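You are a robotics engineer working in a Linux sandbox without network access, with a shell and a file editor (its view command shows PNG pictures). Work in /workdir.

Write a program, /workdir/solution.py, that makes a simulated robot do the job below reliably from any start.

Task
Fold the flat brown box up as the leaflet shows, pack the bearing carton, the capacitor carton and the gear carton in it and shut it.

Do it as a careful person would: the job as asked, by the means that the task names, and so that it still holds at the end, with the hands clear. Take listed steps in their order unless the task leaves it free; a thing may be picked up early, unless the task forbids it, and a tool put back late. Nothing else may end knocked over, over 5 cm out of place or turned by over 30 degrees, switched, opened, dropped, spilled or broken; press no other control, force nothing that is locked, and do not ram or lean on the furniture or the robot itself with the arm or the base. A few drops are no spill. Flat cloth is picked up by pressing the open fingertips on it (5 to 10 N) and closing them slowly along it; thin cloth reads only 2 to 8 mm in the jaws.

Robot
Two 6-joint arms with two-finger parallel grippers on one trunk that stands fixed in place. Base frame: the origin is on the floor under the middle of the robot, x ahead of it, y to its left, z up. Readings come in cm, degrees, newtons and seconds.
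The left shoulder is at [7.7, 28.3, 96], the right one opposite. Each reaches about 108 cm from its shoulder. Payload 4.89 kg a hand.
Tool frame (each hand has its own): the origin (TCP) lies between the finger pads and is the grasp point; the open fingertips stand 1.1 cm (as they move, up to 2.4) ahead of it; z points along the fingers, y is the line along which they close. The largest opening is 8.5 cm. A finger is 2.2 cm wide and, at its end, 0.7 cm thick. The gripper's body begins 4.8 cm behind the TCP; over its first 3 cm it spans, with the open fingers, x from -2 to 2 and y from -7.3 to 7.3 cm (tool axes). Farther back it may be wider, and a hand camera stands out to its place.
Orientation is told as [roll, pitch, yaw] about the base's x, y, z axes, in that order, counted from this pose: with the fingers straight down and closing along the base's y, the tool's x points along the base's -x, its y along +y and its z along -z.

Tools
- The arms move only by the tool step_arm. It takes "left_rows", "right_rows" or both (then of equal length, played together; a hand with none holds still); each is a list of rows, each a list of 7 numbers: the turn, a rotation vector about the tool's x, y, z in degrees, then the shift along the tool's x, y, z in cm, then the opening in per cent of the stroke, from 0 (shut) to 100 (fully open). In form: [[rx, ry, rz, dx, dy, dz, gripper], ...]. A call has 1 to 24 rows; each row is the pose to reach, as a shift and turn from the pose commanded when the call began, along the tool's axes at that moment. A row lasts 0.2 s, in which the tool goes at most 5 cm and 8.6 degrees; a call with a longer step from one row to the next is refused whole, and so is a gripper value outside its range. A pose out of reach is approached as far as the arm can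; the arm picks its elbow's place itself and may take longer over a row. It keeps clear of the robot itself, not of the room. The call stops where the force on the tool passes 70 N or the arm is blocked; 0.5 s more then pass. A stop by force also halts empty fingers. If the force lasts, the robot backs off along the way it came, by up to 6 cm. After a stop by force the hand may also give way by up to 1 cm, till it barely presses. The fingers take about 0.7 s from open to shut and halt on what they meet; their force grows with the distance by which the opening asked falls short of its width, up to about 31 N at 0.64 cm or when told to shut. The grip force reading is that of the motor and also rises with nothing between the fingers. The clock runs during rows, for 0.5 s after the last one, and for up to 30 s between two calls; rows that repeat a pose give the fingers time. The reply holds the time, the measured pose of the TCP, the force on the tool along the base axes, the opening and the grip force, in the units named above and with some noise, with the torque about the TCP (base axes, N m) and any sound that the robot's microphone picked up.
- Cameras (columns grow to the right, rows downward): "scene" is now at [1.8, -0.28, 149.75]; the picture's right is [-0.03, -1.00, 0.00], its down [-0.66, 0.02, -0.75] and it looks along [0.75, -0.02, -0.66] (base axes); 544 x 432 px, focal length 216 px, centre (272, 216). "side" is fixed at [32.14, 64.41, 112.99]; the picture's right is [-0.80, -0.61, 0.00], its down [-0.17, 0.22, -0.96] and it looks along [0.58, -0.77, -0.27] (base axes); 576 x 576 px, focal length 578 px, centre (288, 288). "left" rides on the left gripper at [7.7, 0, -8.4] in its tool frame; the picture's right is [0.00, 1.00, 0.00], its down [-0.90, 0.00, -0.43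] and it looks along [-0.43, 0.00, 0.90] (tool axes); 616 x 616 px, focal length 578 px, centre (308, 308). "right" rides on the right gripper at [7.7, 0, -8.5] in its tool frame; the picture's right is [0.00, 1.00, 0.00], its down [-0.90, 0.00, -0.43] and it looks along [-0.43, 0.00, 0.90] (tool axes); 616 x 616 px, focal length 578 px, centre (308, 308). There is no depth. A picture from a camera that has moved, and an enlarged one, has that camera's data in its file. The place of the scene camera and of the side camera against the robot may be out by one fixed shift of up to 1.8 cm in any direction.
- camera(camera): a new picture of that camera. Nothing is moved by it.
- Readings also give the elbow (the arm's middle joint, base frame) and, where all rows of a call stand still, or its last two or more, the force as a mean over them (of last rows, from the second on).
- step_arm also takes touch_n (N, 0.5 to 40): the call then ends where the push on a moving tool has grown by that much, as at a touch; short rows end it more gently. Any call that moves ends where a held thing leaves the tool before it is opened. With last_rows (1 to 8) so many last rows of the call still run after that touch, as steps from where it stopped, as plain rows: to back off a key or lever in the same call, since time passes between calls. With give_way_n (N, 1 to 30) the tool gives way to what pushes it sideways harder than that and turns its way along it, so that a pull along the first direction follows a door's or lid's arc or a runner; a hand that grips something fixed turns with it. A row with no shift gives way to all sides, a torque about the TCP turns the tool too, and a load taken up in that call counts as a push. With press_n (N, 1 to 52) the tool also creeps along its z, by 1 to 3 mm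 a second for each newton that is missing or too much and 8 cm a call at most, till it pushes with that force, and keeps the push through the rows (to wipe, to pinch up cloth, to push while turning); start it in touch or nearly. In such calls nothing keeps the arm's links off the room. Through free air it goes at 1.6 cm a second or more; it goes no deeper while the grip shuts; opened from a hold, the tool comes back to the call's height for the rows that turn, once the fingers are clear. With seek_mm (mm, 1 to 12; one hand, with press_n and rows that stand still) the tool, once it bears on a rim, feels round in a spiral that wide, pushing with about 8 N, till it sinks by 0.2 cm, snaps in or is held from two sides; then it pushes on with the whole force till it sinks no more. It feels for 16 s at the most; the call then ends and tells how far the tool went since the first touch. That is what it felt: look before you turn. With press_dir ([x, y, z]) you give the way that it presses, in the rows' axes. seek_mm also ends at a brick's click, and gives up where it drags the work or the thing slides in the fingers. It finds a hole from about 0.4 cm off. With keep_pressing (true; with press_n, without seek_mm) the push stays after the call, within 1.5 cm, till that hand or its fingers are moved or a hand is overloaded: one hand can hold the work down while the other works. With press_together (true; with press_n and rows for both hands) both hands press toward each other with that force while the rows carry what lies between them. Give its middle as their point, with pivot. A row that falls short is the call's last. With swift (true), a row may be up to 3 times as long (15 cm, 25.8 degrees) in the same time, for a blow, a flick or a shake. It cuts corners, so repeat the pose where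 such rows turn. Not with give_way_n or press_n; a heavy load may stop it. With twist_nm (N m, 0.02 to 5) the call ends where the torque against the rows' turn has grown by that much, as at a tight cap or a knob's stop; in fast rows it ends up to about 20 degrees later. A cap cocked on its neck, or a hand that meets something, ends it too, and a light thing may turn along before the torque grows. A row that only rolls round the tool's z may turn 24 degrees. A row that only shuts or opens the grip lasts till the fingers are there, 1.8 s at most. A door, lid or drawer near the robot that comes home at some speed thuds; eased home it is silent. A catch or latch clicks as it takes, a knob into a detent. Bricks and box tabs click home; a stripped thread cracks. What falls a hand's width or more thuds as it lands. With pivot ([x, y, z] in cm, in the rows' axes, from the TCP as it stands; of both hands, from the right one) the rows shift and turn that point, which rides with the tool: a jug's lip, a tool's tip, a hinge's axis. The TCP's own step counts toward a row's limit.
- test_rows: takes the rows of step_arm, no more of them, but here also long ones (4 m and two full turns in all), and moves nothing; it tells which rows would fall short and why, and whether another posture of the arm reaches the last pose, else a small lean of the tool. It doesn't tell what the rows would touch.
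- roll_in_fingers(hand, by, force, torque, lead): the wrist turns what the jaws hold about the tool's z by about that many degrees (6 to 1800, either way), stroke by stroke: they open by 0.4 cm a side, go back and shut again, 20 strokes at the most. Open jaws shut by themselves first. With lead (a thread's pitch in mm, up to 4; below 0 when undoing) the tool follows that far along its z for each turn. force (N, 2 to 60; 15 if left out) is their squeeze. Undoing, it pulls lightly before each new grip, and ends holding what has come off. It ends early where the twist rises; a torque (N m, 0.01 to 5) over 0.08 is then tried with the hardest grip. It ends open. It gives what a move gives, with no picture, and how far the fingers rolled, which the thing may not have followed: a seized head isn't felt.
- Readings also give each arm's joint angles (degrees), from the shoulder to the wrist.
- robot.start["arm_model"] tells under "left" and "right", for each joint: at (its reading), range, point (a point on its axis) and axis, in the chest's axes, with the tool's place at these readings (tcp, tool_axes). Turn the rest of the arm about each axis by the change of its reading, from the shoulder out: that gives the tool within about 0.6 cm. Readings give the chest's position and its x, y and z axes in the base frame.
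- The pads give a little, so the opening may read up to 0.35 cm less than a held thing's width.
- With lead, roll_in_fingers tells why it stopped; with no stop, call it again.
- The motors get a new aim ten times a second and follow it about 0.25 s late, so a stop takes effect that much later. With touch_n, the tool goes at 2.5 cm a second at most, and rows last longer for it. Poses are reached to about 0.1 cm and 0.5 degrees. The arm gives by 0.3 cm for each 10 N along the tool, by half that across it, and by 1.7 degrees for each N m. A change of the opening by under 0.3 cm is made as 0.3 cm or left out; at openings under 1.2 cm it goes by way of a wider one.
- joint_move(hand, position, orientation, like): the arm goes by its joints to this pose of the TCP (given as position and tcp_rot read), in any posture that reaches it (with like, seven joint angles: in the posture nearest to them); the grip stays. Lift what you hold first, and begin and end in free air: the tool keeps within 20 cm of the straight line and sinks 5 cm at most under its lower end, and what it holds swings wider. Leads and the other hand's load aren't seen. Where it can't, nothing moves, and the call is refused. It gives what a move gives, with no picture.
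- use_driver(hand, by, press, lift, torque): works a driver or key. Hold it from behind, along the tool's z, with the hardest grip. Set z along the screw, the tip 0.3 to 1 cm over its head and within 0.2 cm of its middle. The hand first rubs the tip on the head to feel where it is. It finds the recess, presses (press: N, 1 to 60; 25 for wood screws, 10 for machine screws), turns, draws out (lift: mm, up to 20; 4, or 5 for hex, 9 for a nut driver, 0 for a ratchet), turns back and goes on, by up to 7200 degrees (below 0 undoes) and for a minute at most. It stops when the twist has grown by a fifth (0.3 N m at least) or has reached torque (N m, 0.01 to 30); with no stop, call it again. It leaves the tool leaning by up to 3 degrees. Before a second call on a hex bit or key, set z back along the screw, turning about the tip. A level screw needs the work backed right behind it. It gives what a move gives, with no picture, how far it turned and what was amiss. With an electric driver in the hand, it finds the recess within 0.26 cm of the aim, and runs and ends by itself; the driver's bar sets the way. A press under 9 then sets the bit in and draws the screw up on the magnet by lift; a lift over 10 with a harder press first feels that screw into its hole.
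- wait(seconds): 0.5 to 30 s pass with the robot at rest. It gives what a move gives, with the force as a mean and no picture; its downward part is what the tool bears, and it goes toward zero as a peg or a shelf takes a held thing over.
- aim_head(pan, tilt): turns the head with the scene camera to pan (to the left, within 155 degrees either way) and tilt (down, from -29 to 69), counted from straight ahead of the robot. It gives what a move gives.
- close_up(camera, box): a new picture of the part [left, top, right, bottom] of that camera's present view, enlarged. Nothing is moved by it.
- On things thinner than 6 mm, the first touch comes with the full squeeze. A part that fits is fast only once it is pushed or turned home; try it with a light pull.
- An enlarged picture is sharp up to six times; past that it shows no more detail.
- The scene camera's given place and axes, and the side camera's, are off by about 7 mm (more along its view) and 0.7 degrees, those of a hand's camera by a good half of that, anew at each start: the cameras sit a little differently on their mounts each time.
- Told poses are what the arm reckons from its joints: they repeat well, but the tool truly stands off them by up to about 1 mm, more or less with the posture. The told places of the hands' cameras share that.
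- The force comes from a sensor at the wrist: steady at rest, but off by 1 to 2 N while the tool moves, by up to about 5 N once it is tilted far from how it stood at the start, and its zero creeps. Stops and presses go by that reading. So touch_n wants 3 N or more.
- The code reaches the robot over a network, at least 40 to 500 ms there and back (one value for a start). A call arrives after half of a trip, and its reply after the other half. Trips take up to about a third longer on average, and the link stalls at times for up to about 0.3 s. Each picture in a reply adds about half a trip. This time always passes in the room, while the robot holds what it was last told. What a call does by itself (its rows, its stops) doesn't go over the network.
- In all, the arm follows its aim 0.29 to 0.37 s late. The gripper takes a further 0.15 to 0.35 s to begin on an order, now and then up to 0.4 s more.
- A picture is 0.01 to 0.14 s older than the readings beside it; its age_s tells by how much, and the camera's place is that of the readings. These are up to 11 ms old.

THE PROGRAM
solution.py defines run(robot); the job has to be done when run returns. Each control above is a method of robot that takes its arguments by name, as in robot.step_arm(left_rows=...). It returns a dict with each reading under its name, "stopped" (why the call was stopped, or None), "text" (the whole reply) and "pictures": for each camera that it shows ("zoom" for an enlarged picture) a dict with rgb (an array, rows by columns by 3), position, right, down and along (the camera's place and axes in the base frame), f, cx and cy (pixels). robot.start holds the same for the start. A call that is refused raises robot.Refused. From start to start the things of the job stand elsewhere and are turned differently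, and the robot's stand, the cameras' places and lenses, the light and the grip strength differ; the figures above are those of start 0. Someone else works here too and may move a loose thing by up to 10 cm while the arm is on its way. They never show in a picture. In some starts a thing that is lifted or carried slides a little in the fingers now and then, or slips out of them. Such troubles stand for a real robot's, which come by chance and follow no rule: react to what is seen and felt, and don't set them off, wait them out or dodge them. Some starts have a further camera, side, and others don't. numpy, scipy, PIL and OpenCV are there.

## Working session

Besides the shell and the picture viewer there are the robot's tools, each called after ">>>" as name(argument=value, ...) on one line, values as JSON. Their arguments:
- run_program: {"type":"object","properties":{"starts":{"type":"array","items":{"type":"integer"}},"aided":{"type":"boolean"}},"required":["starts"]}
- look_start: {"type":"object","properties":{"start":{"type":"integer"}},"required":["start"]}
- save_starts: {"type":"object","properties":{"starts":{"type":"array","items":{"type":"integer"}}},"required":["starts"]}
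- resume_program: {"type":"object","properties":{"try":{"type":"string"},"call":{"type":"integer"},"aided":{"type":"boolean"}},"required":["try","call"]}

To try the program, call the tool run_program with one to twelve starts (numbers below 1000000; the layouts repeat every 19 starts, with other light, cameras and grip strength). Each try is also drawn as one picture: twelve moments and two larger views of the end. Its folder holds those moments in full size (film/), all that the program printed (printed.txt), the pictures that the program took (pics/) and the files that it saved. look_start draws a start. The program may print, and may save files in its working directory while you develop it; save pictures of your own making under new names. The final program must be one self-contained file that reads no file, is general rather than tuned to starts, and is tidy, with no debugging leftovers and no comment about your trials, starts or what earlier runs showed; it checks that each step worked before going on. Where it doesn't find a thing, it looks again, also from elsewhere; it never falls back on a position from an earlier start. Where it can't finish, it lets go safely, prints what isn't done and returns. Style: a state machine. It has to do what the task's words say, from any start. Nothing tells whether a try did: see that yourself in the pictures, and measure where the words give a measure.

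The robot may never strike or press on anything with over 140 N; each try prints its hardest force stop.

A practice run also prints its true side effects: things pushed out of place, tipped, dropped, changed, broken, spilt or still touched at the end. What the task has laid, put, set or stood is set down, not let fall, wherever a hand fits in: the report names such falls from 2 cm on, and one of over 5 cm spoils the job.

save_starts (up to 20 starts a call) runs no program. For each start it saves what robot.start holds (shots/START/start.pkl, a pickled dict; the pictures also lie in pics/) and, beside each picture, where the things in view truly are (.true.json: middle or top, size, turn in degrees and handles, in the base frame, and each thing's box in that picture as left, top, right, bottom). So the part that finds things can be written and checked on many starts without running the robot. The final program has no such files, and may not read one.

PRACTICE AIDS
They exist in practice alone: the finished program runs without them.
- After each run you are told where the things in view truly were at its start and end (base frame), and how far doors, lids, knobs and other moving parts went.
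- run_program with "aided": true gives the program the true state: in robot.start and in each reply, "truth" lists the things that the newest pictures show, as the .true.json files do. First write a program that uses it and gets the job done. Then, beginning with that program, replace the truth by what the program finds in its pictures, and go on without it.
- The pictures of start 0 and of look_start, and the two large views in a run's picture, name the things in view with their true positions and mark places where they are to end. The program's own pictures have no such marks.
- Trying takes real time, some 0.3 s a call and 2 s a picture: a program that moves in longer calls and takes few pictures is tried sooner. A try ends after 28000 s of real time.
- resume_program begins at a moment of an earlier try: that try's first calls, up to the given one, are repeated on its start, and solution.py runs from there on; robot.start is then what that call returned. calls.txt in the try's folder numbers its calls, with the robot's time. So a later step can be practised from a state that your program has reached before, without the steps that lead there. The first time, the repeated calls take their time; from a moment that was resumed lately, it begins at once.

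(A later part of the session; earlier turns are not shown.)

View /workdir/m1.png

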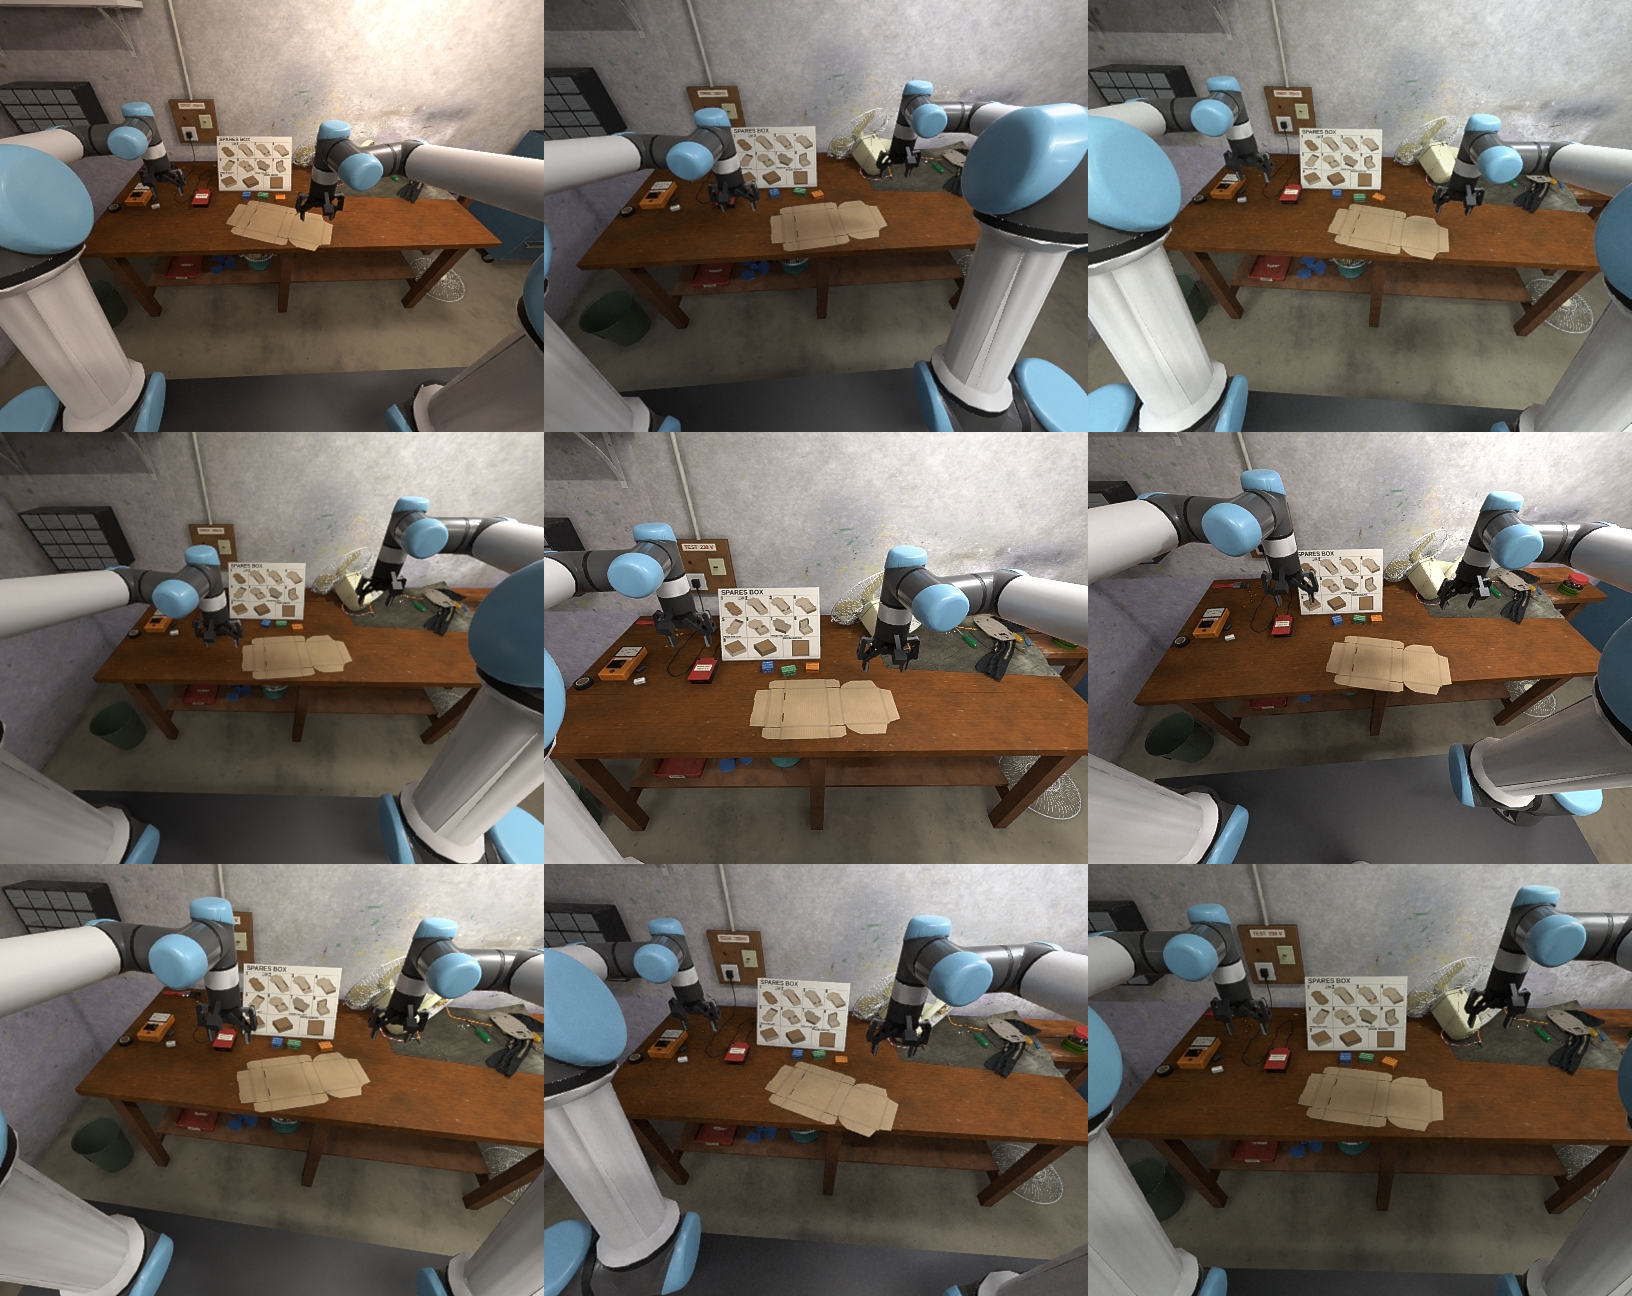

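View /workdir/m2.png

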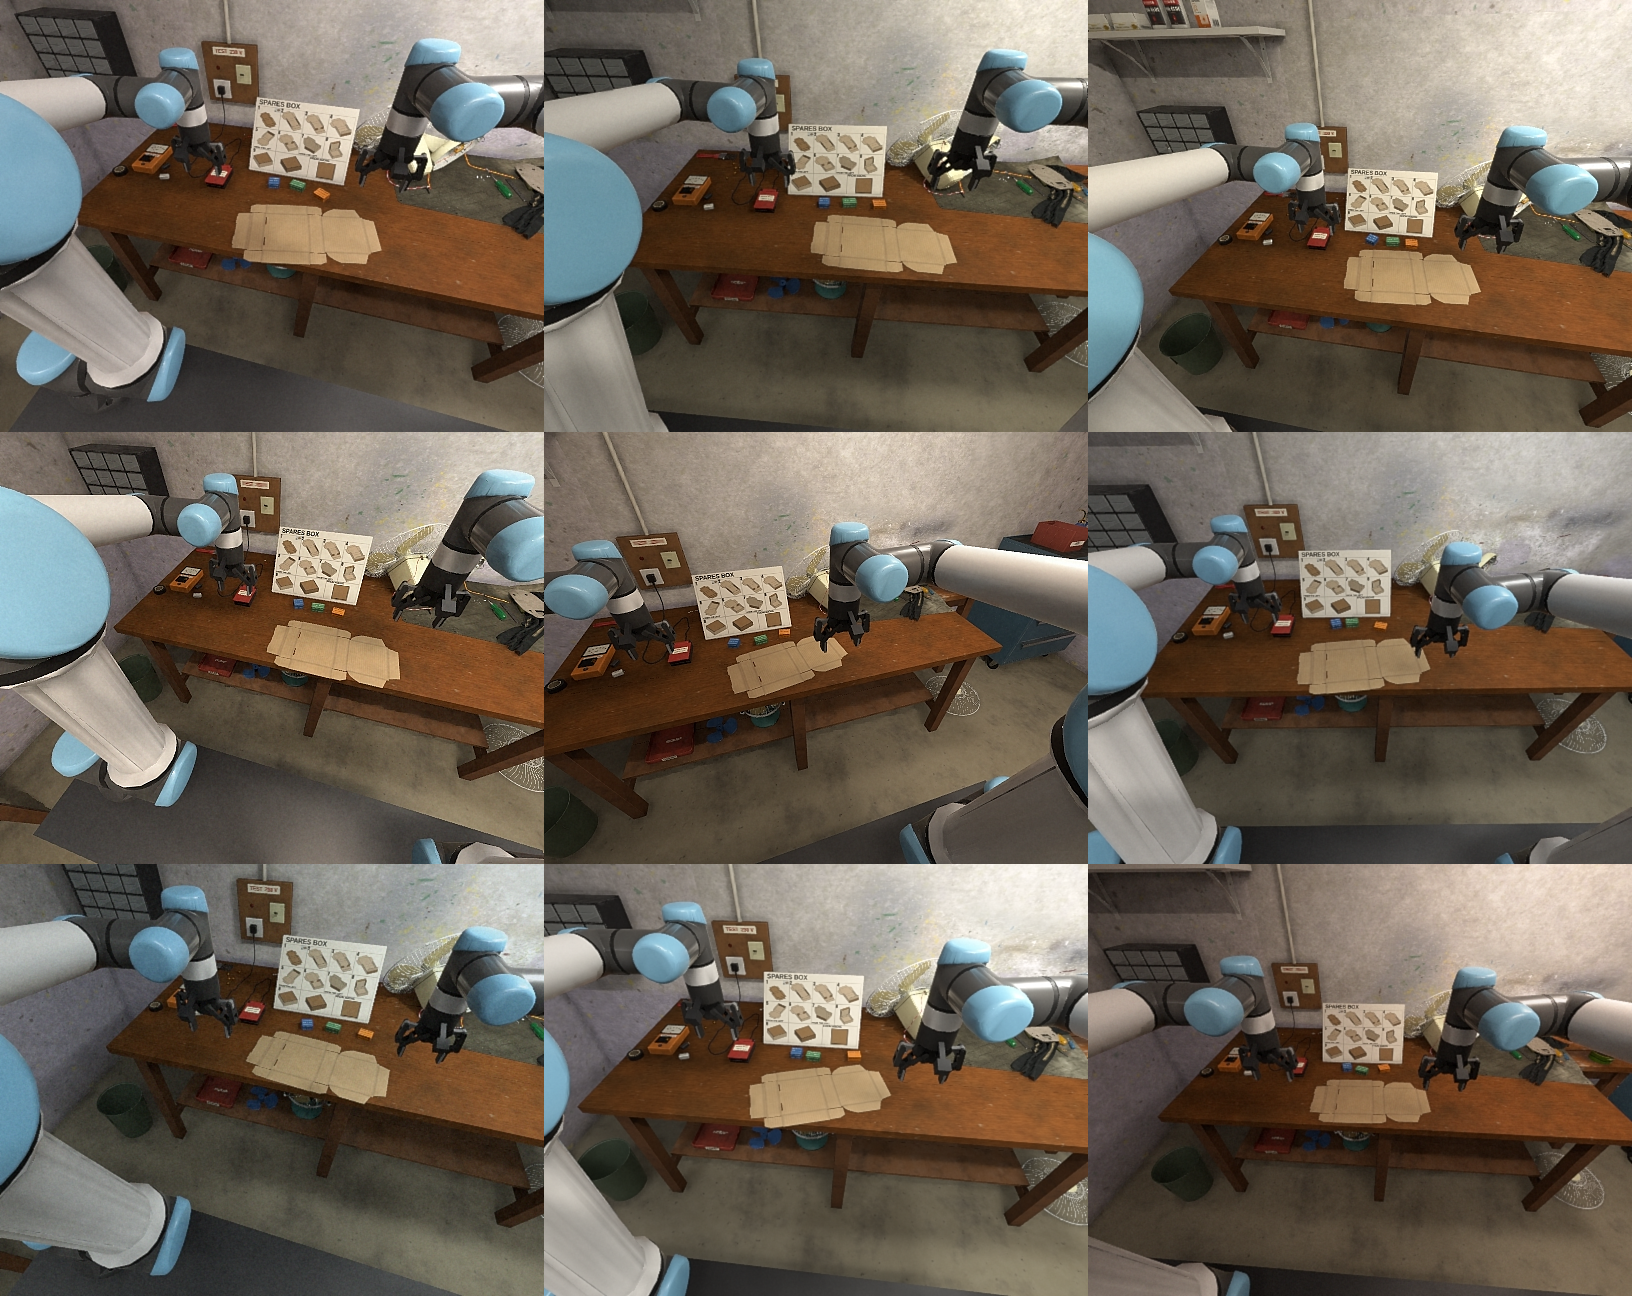

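```bash
cd /workdir; cat > solution.py <<'E'
import numpy as np, pickle
from PIL import Image
def run(robot):
    r=robot.close_up(camera='scene',box=[210,130,300,200])
    print(r.keys(), r['pictures'].keys(), r['pictures']['zoom']['rgb'].shape)
    print(r['text'])
    r=robot.close_up(camera='scene',box=[215,135,255,165])
    r=robot.close_up(camera='scene',box=[255,135,295,165])
    r=robot.close_up(camera='scene',box=[215,163,255,193])
    r=robot.close_up(camera='scene',box=[255,163,295,193])
    r=robot.close_up(camera='side',box=[0,180,240,400])
    r=robot.step_arm(left_rows=[[0,0,0,0,0,-1,0]]*3)
    print(r['text'], list(r.keys()), list(r['pictures'].keys()))
    print(r.get('truth'))
    print(dir(robot))
E
```

```text
(no output)
```

>>> run_program(starts=[0], aided=true)

```text
start 0: the program ran to its end; ended at 3 s after 7 calls; force stops 0; side effects: none; picture: runs/002_start0/film.png
truly, at the start (base frame, cm): flat brown box middle [81.0, 0.3, 76.1], turned 161.0 degrees; bearing carton middle [100.8, 11.0, 77.2], turned -95.0 degrees; flat brown box inside top [81.0, 0.1, 76.3], turned 161.0 degrees; capacitor carton middle [99.9, 1.7, 77.3], turned -103.0 degrees; gear carton middle [97.9, -7.9, 77.1], turned -91.0 degrees; flat brown box right lid wing middle [64.7, -16.3, 76.1], turned to 0.0 degrees (shut 90.0, open 0.0); flat brown box right back ear middle [67.2, -6.1, 76.1], turned to 0.0 degrees (shut 90.0, open 0.0); flat brown box lid middle [74.3, -19.2, 76.1], turned to 0.0 degrees (shut 90.0, open 0.0); flat brown box lid flap middle [71.2, -28.3, 76.1], turned to 0.0 degrees (shut 90.0, open 0.0); flat brown box right front ear middle [74.0, 14.0, 76.1], turned to -0.0 degrees (shut 90.0, open 0.0); flat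 brown box back wall middle [77.6, -9.7, 76.1], turned to -0.0 degrees (shut 90.0, open 0.0); flat brown box right side middle [70.5, 3.9, 76.1], turned to 0.0 degrees (shut 90.0, open 0.0); test block lid middle [97.3, 35.0, 79.0], turned to -0.0 degrees (shut 0.0, open 100.0); flat brown box inner wall middle [86.2, 15.4, 76.1], turned to 0.0 degrees (shut 90.0, open 0.0); flat brown box wall top middle [85.3, 12.9, 76.1], turned to -0.0 degrees (shut 90.0, open 0.0); quick-connect test block middle [98.0, 35.0, 78.1], turned -90.0 degrees
truly, at the end (base frame, cm): flat brown box middle [81.0, 0.3, 76.1], turned 161.0 degrees; bearing carton middle [100.8, 11.0, 77.2], turned -95.0 degrees; flat brown box inside top [81.0, 0.1, 76.3], turned 161.0 degrees; capacitor carton middle [99.9, 1.7, 77.3], turned -103.0 degrees; gear carton middle [97.9, -7.9, 77.1], turned -91.0 degrees; flat brown box right lid wing middle [64.7, -16.3, 76.1], turned to 0.0 degrees (shut 90.0, open 0.0); flat brown box right back ear middle [67.2, -6.1, 76.1], turned to 0.0 degrees (shut 90.0, open 0.0); flat brown box lid middle [74.3, -19.2, 76.1], turned to 0.0 degrees (shut 90.0, open 0.0); flat brown box lid flap middle [71.2, -28.3, 76.1], turned to 0.0 degrees (shut 90.0, open 0.0); flat brown box right front ear middle [74.0, 14.0, 76.1], turned to -0.0 degrees (shut 90.0, open 0.0); flat brown box back wall middle [77.6, -9.7, 76.1], turned to -0.0 degrees (shut 90.0, open 0.0); flat brown box right side middle [70.5, 3.9, 76.1], turned to 0.0 degrees (shut 90.0, open 0.0); test block lid middle [97.3, 35.0, 79.0], turned to -0.0 degrees (shut 0.0, open 100.0); flat brown box inner wall middle [86.2, 15.4, 76.1], turned to 0.0 degrees (shut 90.0, open 0.0); flat brown box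 wall top middle [85.3, 12.9, 76.1], turned to -0.0 degrees (shut 90.0, open 0.0); quick-connect test block middle [98.0, 35.0, 78.1], turned -90.0 degrees
truly, parts that move: flat brown box right lid wing turns from 90 (shut) to 0 (open) degrees: 0 at the start, 0 to 0 on the way, 0 at the end; flat brown box right back ear turns from 90 (shut) to 0 (open) degrees: 0 at the start, 0 to 0 on the way, 0 at the end; flat brown box lid turns from 90 (shut) to 0 (open) degrees: 0 at the start, 0 to 0 on the way, 0 at the end; flat brown box lid flap turns from 90 (shut) to 0 (open) degrees: 0 at the start, 0 to 0 on the way, 0 at the end; flat brown box right front ear turns from 90 (shut) to 0 (open) degrees: -0 at the start, -0 to -0 on the way, -0 at the end; flat brown box back wall turns from 90 (shut) to 0 (open) degrees: -0 at the start, -0 to -0 on the way, -0 at the end; flat brown box right side turns from 90 (shut) to 0 (open) degrees: 0 at the start, 0 to 0 on the way, 0 at the end; test block lid turns from 0 (shut) to 100 (open) degrees: -0 at the start, -0 to -0 on the way, -0 at the end
rns', 'axis': [0.32, 0.95, 0.0], 'pivot': [66.6, -16.6, 76.1], 'now': 0.0, 'shut_open': [90.0, 0.0]}, {'name': 'flat brown box right back ear', 'centre': [67.2, -6.1, 76.1], 'handles': [[66.9, -8.2, 76.1]], 'moves': 'turns', 'axis': [-0.95, 0.32, 0.0], 'pivot': [68.0, -3.5, 76.1], 'now': 0.0, 'shut_open': [90.0, 0.0]}, {'name': 'flat brown box lid', 'centre': [74.3, -19.2, 76.1], 'moves': 'turns', 'axis': [-0.95, 0.32, 0.0], 'pivot': [76.8, -12.0, 76.1], 'now': 0.0, 'shut_open': [90.0, 0.0]}, {'name': 'flat brown box lid flap', 'centre': [71.2, -28.3, 76.1], 'handles': [[70.8, -29.5, 76.1]], 'moves': 'turns', 'axis': [-0.95, 0.32, 0.0], 'pivot': [71.9, -26.5, 76.1], 'now':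 0.0, 'shut_open': [90.0, 0.0]}, {'name': 'flat brown box right front ear', 'centre': [74.0, 14.0, 76.1], 'handles': [[75.2, 16.0, 76.1]], 'moves': 'turns', 'axis': [0.95, -0.32, 0.0], 'pivot': [73.0, 11.3, 76.1], 'now': -0.0, 'shut_open': [90.0, 0.0]}, {'name': 'flat brown box back wall', 'centre': [77.6, -9.7, 76.1], 'moves': 'turns', 'axis': [-0.95, 0.32, 0.0], 'pivot': [78.4, -7.4, 76.1], 'now': -0.0, 'shut_open': [90.0, 0.0]}, {'name': 'flat brown box right side', 'centre': [70.5, 3.9, 76.1], 'moves': 'turns', 'axis': [0.32, 0.95, 0.0], 'pivot': [72.8, 3.1, 76.1], 'now': 0.0, 'shut_open': [90.0, 0.0]}, {'name': 'test block lid', 'centre': [97.3, 35.0, 79.0], 'handles': [[91.4, 35.0, 79.5]], 'moves': 'turns', 'axis': [0.0, 1.0, 0.0], 'pivot': [103.2, 35.0, 79.7], 'now': -0.0, 'shut_open': [0.0, 100.0]}, {'name': 'flat brown box inner wall', 'centre': [86.2, 15.4, 76.1], 'handles': [[86.7, 16.9, 76.1]], 'moves': 'turns', 'axis': [0.95, -0.32, 0.0], 'pivot': [85.4, 13.2, 76.1], 'now': 0.0, 'shut_open': [90.0, 0.0]}, {'name': 'flat brown box wall top', 'centre': [85.3, 12.9, 76.1], 'moves': 'turns', 'axis': [0.95, -0.32, 0.0], 'pivot': [85.2, 12.5, 76.1], 'now': -0.0, 'shut_open': [90.0, 0.0]}, {'name': 'quick-connect test block', 'centre': [98.0, 35.0, 78.1], 'size': [8.0, 12.0, 4.2], 'yaw': -90.0, 'tilt': 0, 'foot_top_z': [76.0, 80.1]}]
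['Refused', '__class__', '__delattr__', '__dict__', '__dir__', '__doc__', '__eq__', '__firstlineno__', '__format__', '__ge__', '__getattr__', '__getattribute__', '__getstate__', '__gt__', '__hash__', '__init__', '__init_subclass__', '__le__', '__lt__', '__module__', '__ne__', '__new__', '__reduce__', '__reduce_ex__', '__repr__', '__setattr__', '__sizeof__', '__static_attributes__', '__str__', '__subclasshook__', '__weakref__', '_answer', '_n', 'start']
```

```bash
cd /workdir; ls -R runs | head -60; cut -c1-1500 runs/002_start0/printed.txt; cat runs/002_start0/calls.txt
```

```text
runs:
002_start0

runs/002_start0:
calls.txt
film
film.png
pics
printed.txt
solution.py

runs/002_start0/film:
00_0s.png
01_0s.png
02_0s.png
03_0s.png
04_0s.png
05_0s.png
06_3s.png
07_3s.png
08_3s.png
09_3s.png
10_3s.png
11_3s.png

runs/002_start0/pics:
000_left.json
000_left.png
000_right.json
000_right.png
000_scene.json
000_scene.png
000_side.json
000_side.png
001_zoom.json
001_zoom.png
002_zoom.json
002_zoom.png
003_zoom.json
003_zoom.png
004_zoom.json
004_zoom.png
005_zoom.json
005_zoom.png
006_zoom.json
006_zoom.png
dict_keys(['stopped', 'text', '6.04 times; it has an f, cx and cy of its own', 'truth', 'pictures']) dict_keys(['zoom']) (432, 544, 3)
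6.04 times; it has an f, cx and cy of its own
clock: 2.5
left_position: [68.39, 36.35, 104.41]
left_tcp_rot: [0.0, 0.0, 0.0]
left_wrist_force: [0.5, -0.3, -0.5]
left_mean force: [0.22, -0.42, -0.24]
left_moment: [0.04, 0.06, 0.01]
left_finger_gap: 0.0
left_grip_force: 21.4
left_joint angles: [-7.2, 17.5, 0.0, 84.2, 101.7, 90.0, -7.2]
left_elbow: [18.79, 42.89, 136.51]
right_position: [53.64, -16.13, 103.05]
right_tcp_rot: [0.0, 0.0, 0.0]
right_wrist_force: [0.2, 0.1, 0.1]
right_mean force: [0.09, -0.07, 0.06]
right_moment: [-0.01, 0.03, 0.0]
right_finger_gap: 8.51
right_grip_force: 0.1
right_joint angles: [14.2, 6.6, 0.0, 99.6, 106.3, 90.0, 14.2]
right_elbow: [10.6, -40.09, 138.19]
left joints allow a turn about the tool's z of: [160.0, -180.0]
chest position: [-0.0, -0.0, 96.0]
chest axes: [[1.0, 0.0, 0.0], [0.0, 1.0, 0.0], [0.0, 0.0, 1.0]]
head pan, tilt: [-1.5, 41.0] ['stopped', 'text', 'clock', 'left_position', 'left_tcp_rot', 'left_wrist_force', 'left_mean force', 'left_moment', 'left_finger_gap', 'left_grip_force', 'left_joint angles', 'left_elbow', 'right_position', 'right_tcp_rot', 'right_wrist_force', 'right_mean force', 'right_moment', 'right_finger_gap', 'right_grip_force', 'right_joint angles', 'right_elbow', "left joints allow a turn about the tool's z of", 'chest position', 'chest axes', 'head pan, tilt', 'truth', 'pictures'] []
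[{'name': 'flat brown box', 'centre': [81.0, 0.3, 76.1], 'size': [17.3, 16.3, 0.3], 'yaw': 161.0, 'tilt': 0, 'foot_top_z': [76.0, 76.3]}, {'name': 'bearing carton', 'centre': [100.8, 11.0, 77.2], 'size': [4.4, 4.4, 2.4], 'yaw': -95.0, 'tilt': 0, 'foot_top_z': [76.0, 78.4]}, {'name': 'flat brown box inside', 'top': [81.0, 0.1, 76.3], 'size': [14.6, 12.6], 'yaw': 161.0}, {'name': 'capacitor carton', 'centre': [99.9, 1.7, 77.3], 'size': [5.8, 3.4, 2.6], 'yaw': -103.0, 'tilt': 0, 'foot_top_z': [76.0, 78.6]}, {'name': 'gear carton', 'centre': [97.9, -7.9, 77.1], 'size': [5.2, 4.0, 2.2], 'yaw': -91.0, 'tilt': 0, 'foot_top_z': [76.0, 78.2]}, {'name': 'flat brown box right lid wing', 'centre': [64.7, -16.3, 76.1], 'handles': [[63.1, -16.9, 76.1]], 'moves': 'turns', 'axis': [0.32, 0.95, 0.0], 'pivot': [66.6, -16.6, 76.1], 'now': 0.0, 'shut_open': [90.0, 0.0]}, {'name': 'flat brown box right back ear', 'centre': [67.2, -6.1, 76.1], 'handles': [[66.9, -8.2, 76.1]], 'moves': 'turns', 'axis': [-0.95, 0.32, 0.0], 'pivot': [68.0, -3.5, 76.1], 'now': 0.0, 'shut_open': [90.0, 0.0]}, {'name': 'flat brown box lid', 'centre': [74.3, -19.2, 76.1], 'moves': 'turns', 'axis': [-0.95, 0.32, 0.0], 'pivot': [76.8, -12.0, 76.1], 'now': 0.0, 'shut_open': [90.0, 0.0]}, {'name': 'flat brown box lid flap', 'centre': [71.2, -28.3, 76.1], 'handles': [[70.8, -29.5, 76.1]], 'moves': 'turns', 'axis': [-0.95, 0.32, 0.0], 'pivot': [71.9, -26.5, 76.1], 'now': 0.0, 'shut_open': [90.0, 0.0]}, {'name': 'flat brown box
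['Refused', '__class__', '__delattr__', '__dict__', '__dir__', '__doc__', '__eq__', '__firstlineno__', '__format__', '__ge__', '__getattr__', '__getattribute__', '__getstate__', '__gt__', '__hash__', '__init__', '__init_subclass__', '__le__', '__lt__', '__module__', '__ne__', '__new__', '__reduce__', '__reduce_ex__', '__repr__', '__setattr__', '__sizeof__', '__static_attributes__', '__str__', '__subclasshook__', '__weakref__', '_answer', '_n', 'start']
1 0.1 s close_up
2 0.3 s close_up
3 0.5 s close_up
4 0.7 s close_up
5 0.9 s close_up
6 1.1 s close_up
7 2.5 s step_arm
```

```bash
cd /workdir; python3 -c "
from PIL import Image
ims=[Image.open(f'runs/002_start0/pics/00{s}_zoom.png') for s in range(1,7)]
print([i.size for i in ims])
W=Image.new('RGB',(576*3,576*2))
for k in range(6): W.paste(ims[k],((k%3)*576,(k//3)*576))
W.save('m1.png')"
```

```text
[(544, 432), (544, 432), (544, 432), (544, 432), (544, 432), (576, 576)]
```

View /workdir/m1.png

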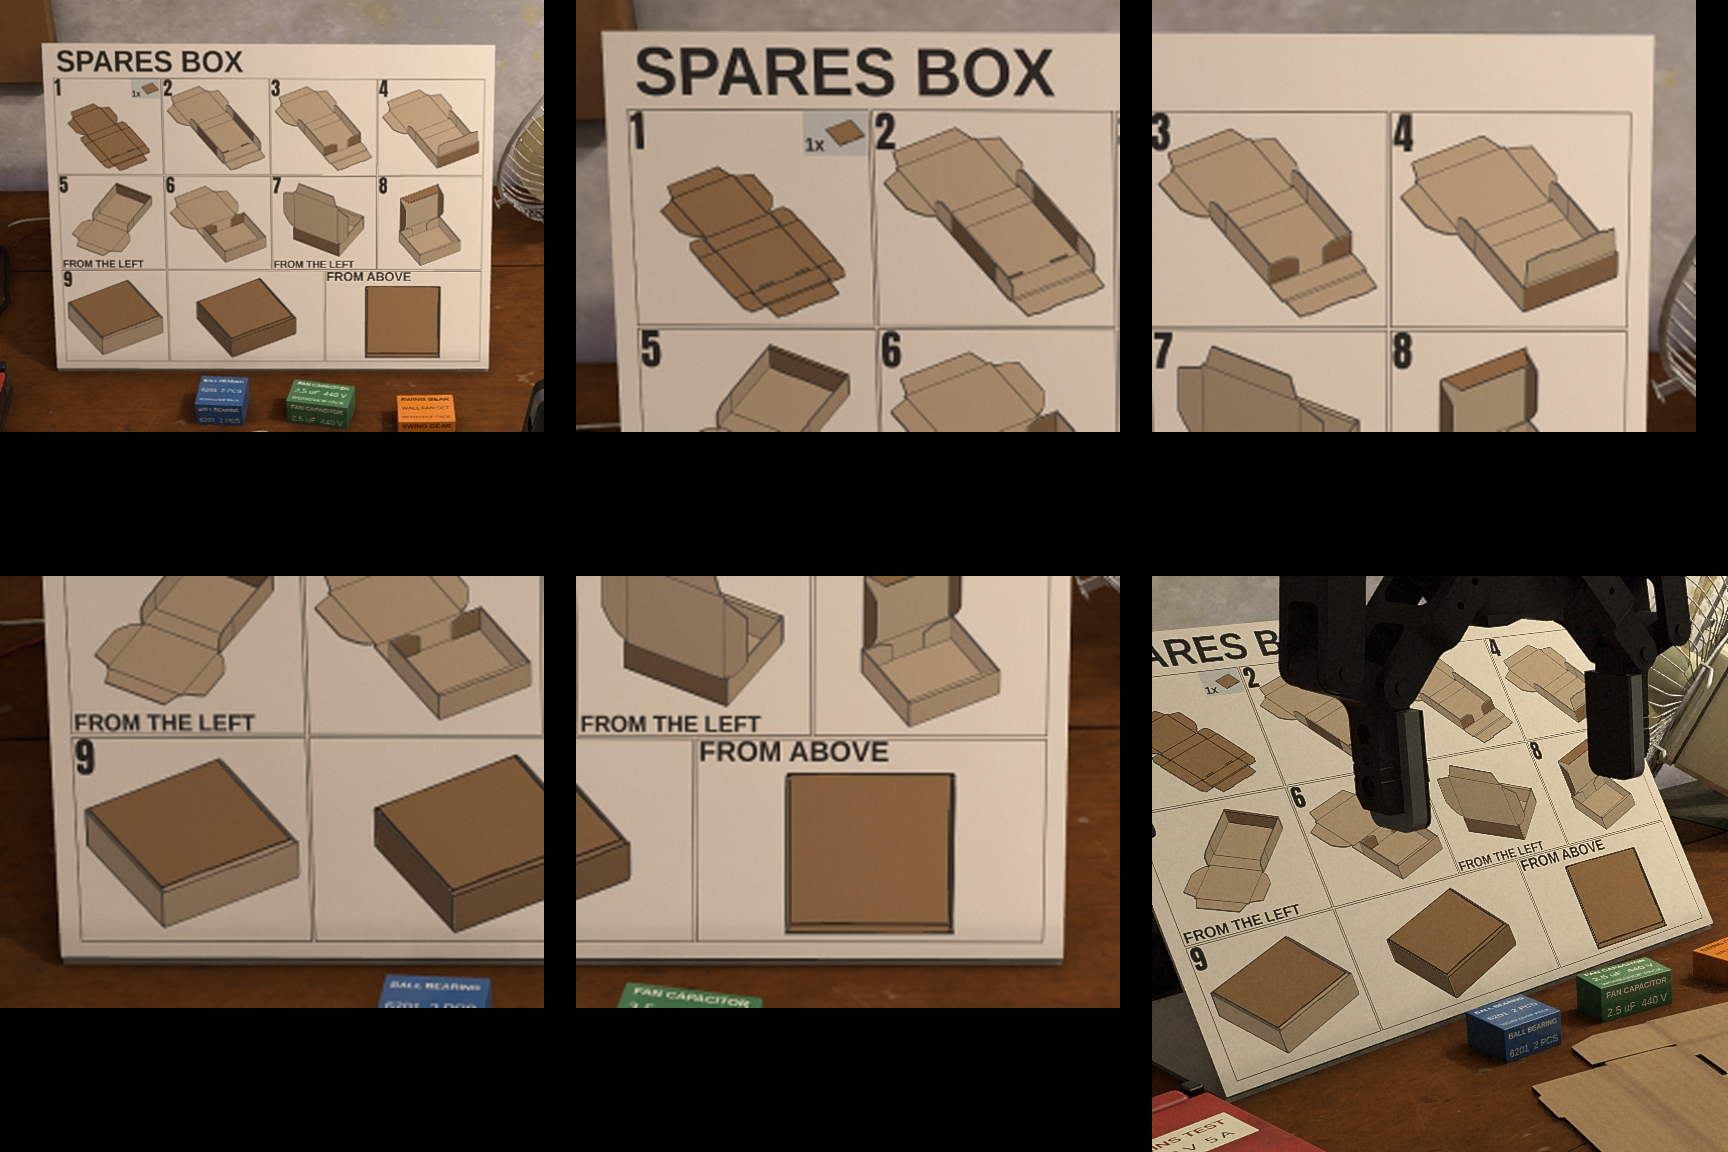

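View /workdir/runs/002_start0/film.png

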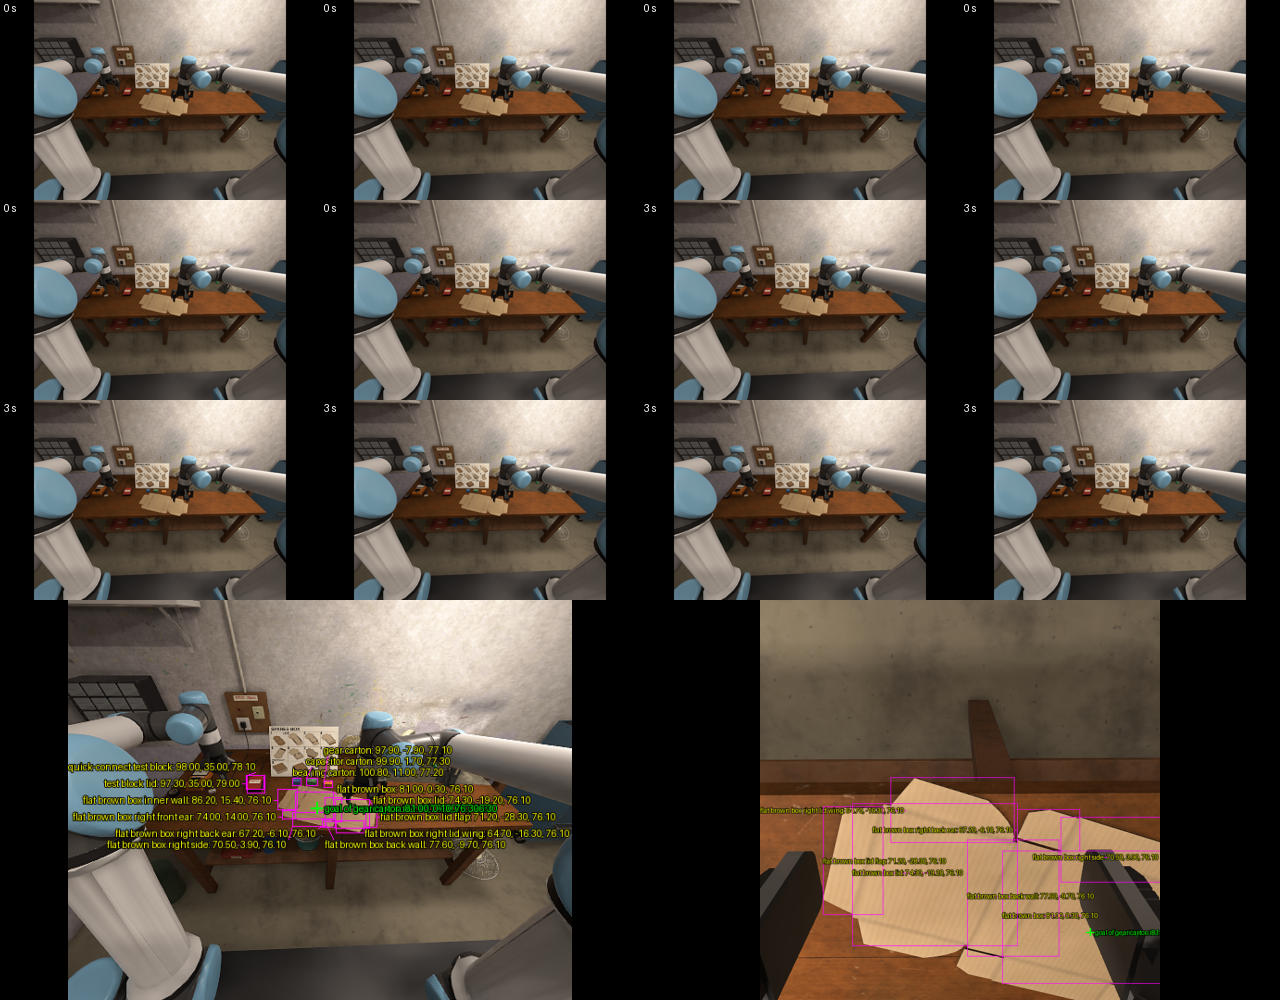

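```bash
cd /workdir; python3 -c "
import json,pickle,glob,os,numpy as np
from collections import defaultdict
acc=defaultdict(list)
for s in range(19):
    th={}
    for f in glob.glob(f'shots/{s}/pics/*.true.json'):
        for t in json.load(open(f))['things']: th[t['name']]=t
    b=th['flat brown box']; a=np.radians(b['yaw']-180); c=np.array(b['centre'])
    R=np.array([[np.cos(a),np.sin(a),0],[-np.sin(a),np.cos(a),0],[0,0,1]])
    print(s,[n.replace('flat brown box ','') for n in th if 'flat brown box ' in n])
    for n,t in th.items():
        if 'pivot' in t and 'flat' in n:
            acc[n].append(np.r_[R@(np.array(t['centre'])-c),R@(np.array(t['pivot'])-c),R@np.array(t['axis']), R@(np.array(t['handles'][0])-c) if 'handles' in t else [0,0,0]])
np.set_printoptions(precision=2,suppress=True,linewidth=200)
for n,v in acc.items(): print(n,len(v),np.mean(v,0))
"
```

```text
0 ['inside', 'right lid wing', 'right back ear', 'lid', 'lid flap', 'right front ear', 'back wall', 'right side', 'inner wall', 'wall top']
1 ['inside', 'lid flap', 'right lid wing', 'lid', 'right front ear', 'inner wall', 'wall top', 'front wall', 'left lid wing', 'right back ear', 'back wall', 'right side']
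2 ['inside', 'right lid wing', 'lid flap', 'lid', 'right back ear', 'back wall', 'left lid wing', 'left back ear', 'right side', 'inner wall']
3 ['inside', 'right front ear', 'inner wall', 'wall top', 'front wall', 'lid flap', 'right lid wing', 'right side', 'lid', 'right back ear', 'left lid wing', 'back wall']
4 ['inside', 'right lid wing', 'right back ear', 'lid', 'lid flap', 'back wall', 'inner wall', 'right side', 'wall top', 'left lid wing', 'front wall']
5 ['inside', 'lid flap', 'lid', 'left lid wing', 'right lid wing', 'back wall', 'left back ear', 'inner wall', 'wall top', 'right front ear', 'right back ear', 'front wall']
6 ['inside', 'right lid wing', 'lid flap', 'lid', 'right back ear', 'right front ear', 'inner wall', 'wall top', 'back wall', 'front wall', 'left lid wing', 'right side']
7 ['inside', 'right lid wing', 'lid flap', 'lid', 'inner wall', 'right back ear', 'right front ear', 'back wall', 'wall top', 'left lid wing']
8 ['inside', 'inner wall', 'lid flap', 'wall top', 'right front ear', 'front wall', 'lid', 'left lid wing', 'right lid wing', 'left front ear']
9 ['inside', 'inner wall', 'wall top', 'front wall', 'right lid wing', 'right front ear', 'left front ear', 'lid', 'right back ear', 'lid flap', 'back wall']
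10 ['inside', 'right lid wing', 'right back ear', 'inner wall', 'lid', 'right front ear', 'back wall', 'wall top', 'lid flap', 'front wall', 'right side', 'left lid wing']
11 ['inside', 'right lid wing', 'inner wall', 'right front ear', 'right back ear', 'wall top', 'front wall', 'lid', 'lid flap', 'back wall', 'right side', 'left front ear']
12 ['inside', 'inner wall', 'wall top', 'right lid wing', 'right front ear', 'front wall', 'right back ear', 'lid', 'lid flap', 'back wall', 'left front ear', 'left lid wing']
13 ['inside', 'inner wall', 'wall top', 'right front ear', 'right back ear', 'front wall', 'right lid wing', 'right side', 'left front ear', 'back wall']
14 ['inside', 'right lid wing', 'inner wall', 'wall top', 'right back ear', 'front wall', 'right front ear', 'left front ear', 'lid', 'lid flap', 'back wall']
15 ['inside', 'lid flap', 'right lid wing', 'lid', 'right back ear', 'right front ear', 'left lid wing', 'back wall', 'right side', 'inner wall', 'wall top', 'left back ear']
16 ['inside', 'inner wall', 'wall top', 'front wall', 'right front ear', 'right lid wing', 'right back ear', 'left front ear', 'right side', 'lid flap', 'lid', 'left side']
17 ['inside', 'right lid wing', 'right front ear', 'right back ear', 'lid flap', 'lid', 'right side', 'inner wall', 'wall top', 'front wall', 'back wall']
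18 ['inside', 'right lid wing', 'lid flap', 'right back ear', 'lid', 'back wall', 'inner wall', 'wall top', 'left lid wing', 'right side']
flat brown box right lid wing 19 [-10.03 -20.94   0.    -8.16 -20.64   0.    -0.     1.     0.   -11.38 -22.04   0.  ]
flat brown box right back ear 18 [-11.01 -10.52   0.   -11.11  -7.81   0.    -1.    -0.     0.   -10.61 -12.56   0.  ]
flat brown box lid 18 [  0.02 -20.61   0.     0.01 -12.97   0.    -1.    -0.     0.     0.     0.     0.  ]
flat brown box lid flap 18 [  0.02 -30.21   0.     0.02 -28.26   0.    -1.    -0.     0.     0.01 -31.46   0.  ]
flat brown box right front ear 16 [-11.04  10.75   0.   -11.12   7.83   0.     1.     0.     0.   -10.61  13.01   0.  ]
flat brown box back wall 17 [  0.03 -10.57   0.     0.02  -8.15   0.    -1.    -0.     0.     0.     0.     0.  ]
flat brown box right side 13 [-11.05   0.     0.    -8.63   0.01   0.    -0.     1.     0.     0.     0.     0.  ]
flat brown box inner wall 19 [ 0.01 16.01  0.    0.   13.64  0.    1.    0.    0.    0.01 17.58  0.  ]
flat brown box wall top 18 [ 0.   13.32  0.    0.01 12.95  0.    1.    0.    0.    0.    0.    0.  ]
flat brown box front wall 14 [ 0.01 10.59  0.    0.02  8.16  0.    1.   -0.    0.    0.    0.    0.  ]
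flat brown box left lid wing 12 [ 10.06 -20.93   0.     8.23 -20.64   0.     0.    -1.     0.    11.43 -22.01   0.  ]
flat brown box left back ear 3 [ 11.   -10.52   0.    11.08  -7.8    0.    -1.    -0.     0.    10.03 -12.55   0.  ]
flat brown box left front ear 7 [11.04 10.75  0.   11.14  7.82  0.    1.   -0.    0.   10.06 13.01  0.  ]
flat brown box left side 1 [11.04  0.06  0.    8.64  0.02  0.    0.   -1.    0.    0.    0.    0.  ]
```

```bash
mkdir -p /workdir/dev; cd /workdir/dev; cat > lib.py <<'E'
import numpy as np, pickle, cv2, math
from scipy.spatial.transform import Rotation as Rot, Slerp
np.set_printoptions(precision=2,suppress=True,linewidth=200)
R0=np.diag([-1.,1.,-1.])
def rx(a): return Rot.from_euler('x',a,degrees=True).as_matrix()
def ry(a): return Rot.from_euler('y',a,degrees=True).as_matrix()
def rz(a): return Rot.from_euler('z',a,degrees=True).as_matrix()
def rpy(r,p,y): return rz(y)@ry(p)@rx(r)@R0
def V(*a): return np.array(a,float)
def ang(A,B): return np.degrees(Rot.from_matrix(A.T@B).magnitude())
class Bot:
    def __init__(s,robot):
        s.r=robot; s.last=robot.start; s.cmd={}; s.g={}; s.n=0
        for h in('left','right'):
            s.cmd[h]=s.pose(h); s.g[h]=min(100,max(0,s.last[h+'_finger_gap']/8.5*100))
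    def pose(s,h): return np.array(s.last[h+'_position'],float),rpy(*s.last[h+'_tcp_rot'])
    def F(s,h): return np.array(s.last.get(h+'_mean force',s.last[h+'_wrist_force']))
    def dense(s,h,way,v,w):
        p,R=s.cmd[h]; g=s.g[h]; out=[]
        for k in way:
            q=np.array(k[0],float) if k[0] is not None else p
            Q=k[1] if k[1] is not None else R
            if len(k)>2 and k[2] is not None: g=k[2]
            n=max(1,int(np.ceil(max(np.linalg.norm(q-p)/v,ang(R,Q)/w)-1e-6)))
            rv=Rot.from_matrix(R.T@Q).as_rotvec()
            for i in range(1,n+1): out.append((p+(q-p)*i/n,R@Rot.from_rotvec(rv*i/n).as_matrix(),g))
            p,R=q,Q
        return out
    def go(s,left=None,right=None,v=4.,w=8.,**kw):
        D={h:s.dense(h,x,v,w) for h,x in(('left',left),('right',right)) if x}
        n=max(len(d) for d in D.values())
        for d in D.values(): d+=[d[-1]]*(n-len(d))
        for a in range(0,n,24):
            args={}
            for h,d in D.items():
                p,R=s.cmd[h]
                args[h+'_rows']=[[*map(float,np.degrees(Rot.from_matrix(R.T@Q).as_rotvec())),*map(float,R.T@(q-p)),float(g)] for q,Q,g in d[a:a+24]]
            s.last=s.r.step_arm(**args,**kw); s.n+=1
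            for h,d in D.items():
                e=d[min(a+24,n)-1]; s.cmd[h]=(e[0],e[1]); s.g[h]=e[2]
            if s.last['stopped']:
                print('STOP',s.last['stopped'])
                for h in D: s.cmd[h]=s.pose(h)
                return False
        return True
    def show(s,tag=''):
        L=s.last
        print(tag,'t',L['clock'],*[f"| {h[0]} {np.array(L[h+'_position'])} e{s.pose(h)[0]-s.cmd[h][0]} F{s.F(h)} gap {L[h+'_finger_gap']}" for h in('left','right')])
    def truth(s,r=None):
        return {t['name'].replace('flat brown box ',''):t for t in (r or s.last).get('truth',[])}
E
cat > e1.py <<'E'
def run(robot):
    b=Bot(robot); T=b.truth(robot.start) if 'truth' in robot.start else None
    c=np.array(T['flat brown box']['centre'])
    R=rpy(0,25.4,0)
    off=R@V(7.7,0,-8.4)
    b.go(left=[(c+V(-3,5,42)-off,R,100)],right=[(V(50,-45,110),rpy(0,0,0))]); b.show()
    robot.camera(camera='left')
    for x in (0,1):
        for y in (0,1):
            robot.close_up(camera='left',box=[x*290,80+y*200,x*290+300,80+y*200+300])
    b.go(left=[(V(50,45,110),rpy(0,0,0))],right=[(c+V(-3,-18,42)-off,R,100)]); b.show()
    robot.camera(camera='right')
    for x in (0,1):
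        for y in (0,1):
            robot.close_up(camera='right',box=[x*290,80+y*200,x*290+300,80+y*200+300])
    robot.camera(camera='scene')
    robot.camera(camera='side')
E
cat > mk.sh <<'E'
#!/bin/bash
cd /workdir/dev; cat "$@" > /workdir/solution.py; python3 -m py_compile /workdir/solution.py
E
chmod +x mk.sh; ./mk.sh lib.py e1.py
```

```text
(no output)
```

>>> run_program(starts=[4], aided=true)

```text
start 4: the program ran to its end; ended at 8 s after 14 calls; force stops 0; side effects: none; picture: runs/003_start4/film.png
truly, at the start (base frame, cm): flat brown box middle [65.6, 4.3, 76.1], turned -179.0 degrees; bearing carton middle [85.7, 20.1, 77.2], turned -81.0 degrees; flat brown box inside top [65.6, 4.2, 76.3], turned -179.0 degrees; capacitor carton middle [83.1, 11.3, 77.3], turned -76.0 degrees; gear carton middle [85.1, 1.7, 77.1], turned -91.0 degrees; flat brown box right lid wing middle [56.0, -16.8, 76.1], turned to 0.0 degrees (shut 90.0, open 0.0); flat brown box right back ear middle [54.8, -6.4, 76.1], turned to 0.0 degrees (shut 90.0, open 0.0); flat brown box lid middle [66.1, -16.3, 76.1], turned to 0.0 degrees (shut 90.0, open 0.0); flat brown box lid flap middle [66.3, -25.9, 76.1], turned to 0.0 degrees (shut 90.0, open 0.0); flat brown box back wall middle [65.9, -6.2, 76.1], turned to -0.0 degrees (shut 90.0, open 0.0); flat brown box inner wall middle [65.3, 20.3, 76.1], turned to 0.0 degrees (shut 90.0, open 0.0); flat brown box right side middle [54.6, 4.1, 76.1], turned to 0.0 degrees (shut 90.0, open 0.0); flat brown box wall top middle [65.3, 17.6, 76.1], turned to -0.0 degrees (shut 90.0, open 0.0); flat brown box left lid wing middle [76.1, -16.4, 76.1], turned to 0.0 degrees (shut 90.0, open 0.0); test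 block lid middle [82.3, 45.0, 79.0], turned to -0.0 degrees (shut 0.0, open 100.0); flat brown box front wall middle [65.4, 14.9, 76.1], turned to -0.0 degrees (shut 90.0, open 0.0)
truly, at the end (base frame, cm): flat brown box middle [65.6, 4.3, 76.1], turned -179.0 degrees; bearing carton middle [85.7, 20.1, 77.2], turned -81.0 degrees; flat brown box inside top [65.6, 4.2, 76.3], turned -179.0 degrees; capacitor carton middle [83.1, 11.3, 77.3], turned -76.0 degrees; gear carton middle [85.1, 1.7, 77.1], turned -91.0 degrees; flat brown box lid middle [66.1, -16.3, 76.1], turned to 0.0 degrees (shut 90.0, open 0.0); flat brown box back wall middle [65.9, -6.2, 76.1], turned to -0.0 degrees (shut 90.0, open 0.0); flat brown box right lid wing middle [56.0, -16.8, 76.1], turned to 0.0 degrees (shut 90.0, open 0.0); flat brown box left lid wing middle [76.1, -16.4, 76.1], turned to 0.0 degrees (shut 90.0, open 0.0); flat brown box lid flap middle [66.3, -25.9, 76.1], turned to 0.0 degrees (shut 90.0, open 0.0); flat brown box right back ear middle [54.8, -6.4, 76.1], turned to 0.0 degrees (shut 90.0, open 0.0); flat brown box left back ear middle [76.9, -6.0, 76.1], turned to 0.0 degrees (shut 90.0, open 0.0); flat brown box right side middle [54.6, 4.1, 76.1], turned to 0.0 degrees (shut 90.0, open 0.0); flat brown box left side middle [76.7, 4.6, 76.1], turned to 0.0 degrees (shut 90.0, open 0.0); flat brown box front wall middle [65.4, 14.9, 76.1], turned to -0.0 degrees (shut 90.0, open 0.0); flat brown box right front ear middle [54.4, 14.8, 76.1], turned to -0.0 degrees (shut 90.0, open 0.0)
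truly, parts that move: flat brown box right lid wing turns from 90 (shut) to 0 (open) degrees: 0 at the start, 0 to 0 on the way, 0 at the end; flat brown box right back ear turns from 90 (shut) to 0 (open) degrees: 0 at the start, 0 to 0 on the way, 0 at the end; flat brown box lid turns from 90 (shut) to 0 (open) degrees: 0 at the start, 0 to 0 on the way, 0 at the end; flat brown box lid flap turns from 90 (shut) to 0 (open) degrees: 0 at the start, 0 to 0 on the way, 0 at the end; flat brown box back wall turns from 90 (shut) to 0 (open) degrees: -0 at the start, -0 to -0 on the way, -0 at the end; flat brown box inner wall turns from 90 (shut) to 0 (open) degrees: 0 at the start, 0 to 0 on the way, 0 at the end; flat brown box right side turns from 90 (shut) to 0 (open) degrees: 0 at the start, 0 to 0 on the way, 0 at the end; flat brown box wall top turns from 90 (shut) to 0 (open) degrees: -0 at the start, -0 to -0 on the way, -0 at the end
 t 3.2 | l [ 65.9    9.33 107.21] e[-0.05  0.03  0.  ] F[-0.2  0.6  1.3] gap 8.51 | r [ 50.02 -44.96 110.01] e[0.02 0.04 0.01] F[ 0.5  0.2 -0.3] gap 8.51
 t 7.4 | l [ 49.97  45.04 110.01] e[-0.03  0.04  0.01] F[-0.7  0.4  0. ] gap 8.51 | r [ 65.95 -13.79 107.17] e[-0.   -0.09 -0.04] F[-0.1 -0.9  0.2] gap 8.51
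```

```bash
cd /workdir; ls runs/003_start4/pics; cat > dev/mont.py <<'E'
import sys,glob
from PIL import Image,ImageDraw
def mont(files,out='/workdir/m1.png',cols=3,size=None):
    ims=[Image.open(f).convert('RGB') for f in files]
    if size: ims=[i.resize((size,int(size*i.size[1]/i.size[0])),Image.LANCZOS) for i in ims]
    w=max(i.size[0] for i in ims);h=max(i.size[1] for i in ims)
    rows=(len(ims)+cols-1)//cols
    W=Image.new('RGB',(w*min(cols,len(ims)),h*rows))
    for k,i in enumerate(ims):
        ImageDraw.Draw(i).text((3,3),files[k].split('/')[-1],fill=(255,255,0))
        W.paste(i,((k%cols)*w,(k//cols)*h))
    W.save(out)
if __name__=='__main__':
    a=sys.argv[1:]
    mont(a[2:],cols=int(a[0]),size=int(a[1]) or None)
E
python3 dev/mont.py 3 0 runs/003_start4/pics/00[2-6]*.png runs/003_start4/pics/008*.png
```

```text
000_left.json
000_left.png
000_right.json
000_right.png
000_scene.json
000_scene.png
000_side.json
000_side.png
002_left.json
002_left.png
003_zoom.json
003_zoom.png
004_zoom.json
004_zoom.png
005_zoom.json
005_zoom.png
006_zoom.json
006_zoom.png
009_right.json
009_right.png
010_zoom.json
010_zoom.png
011_zoom.json
011_zoom.png
012_zoom.json
012_zoom.png
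013_zoom.json
013_zoom.png
014_scene.json
014_scene.png
015_side.json
015_side.pngTraceback (most recent call last):
  File "/workdir/dev/mont.py", line 15, in <module>
    mont(a[2:],cols=int(a[0]),size=int(a[1]) or None)
    ~~~~^^^^^^^^^^^^^^^^^^^^^^^^^^^^^^^^^^^^^^^^^^^^^
  File "/workdir/dev/mont.py", line 4, in mont
    ims=[Image.open(f).convert('RGB') for f in files]
         ~~~~~~~~~~^^^
    fp = builtins.open(filename, "rb")
FileNotFoundError: [Errno 2] No such file or directory: 'runs/003_start4/pics/008*.png'
```

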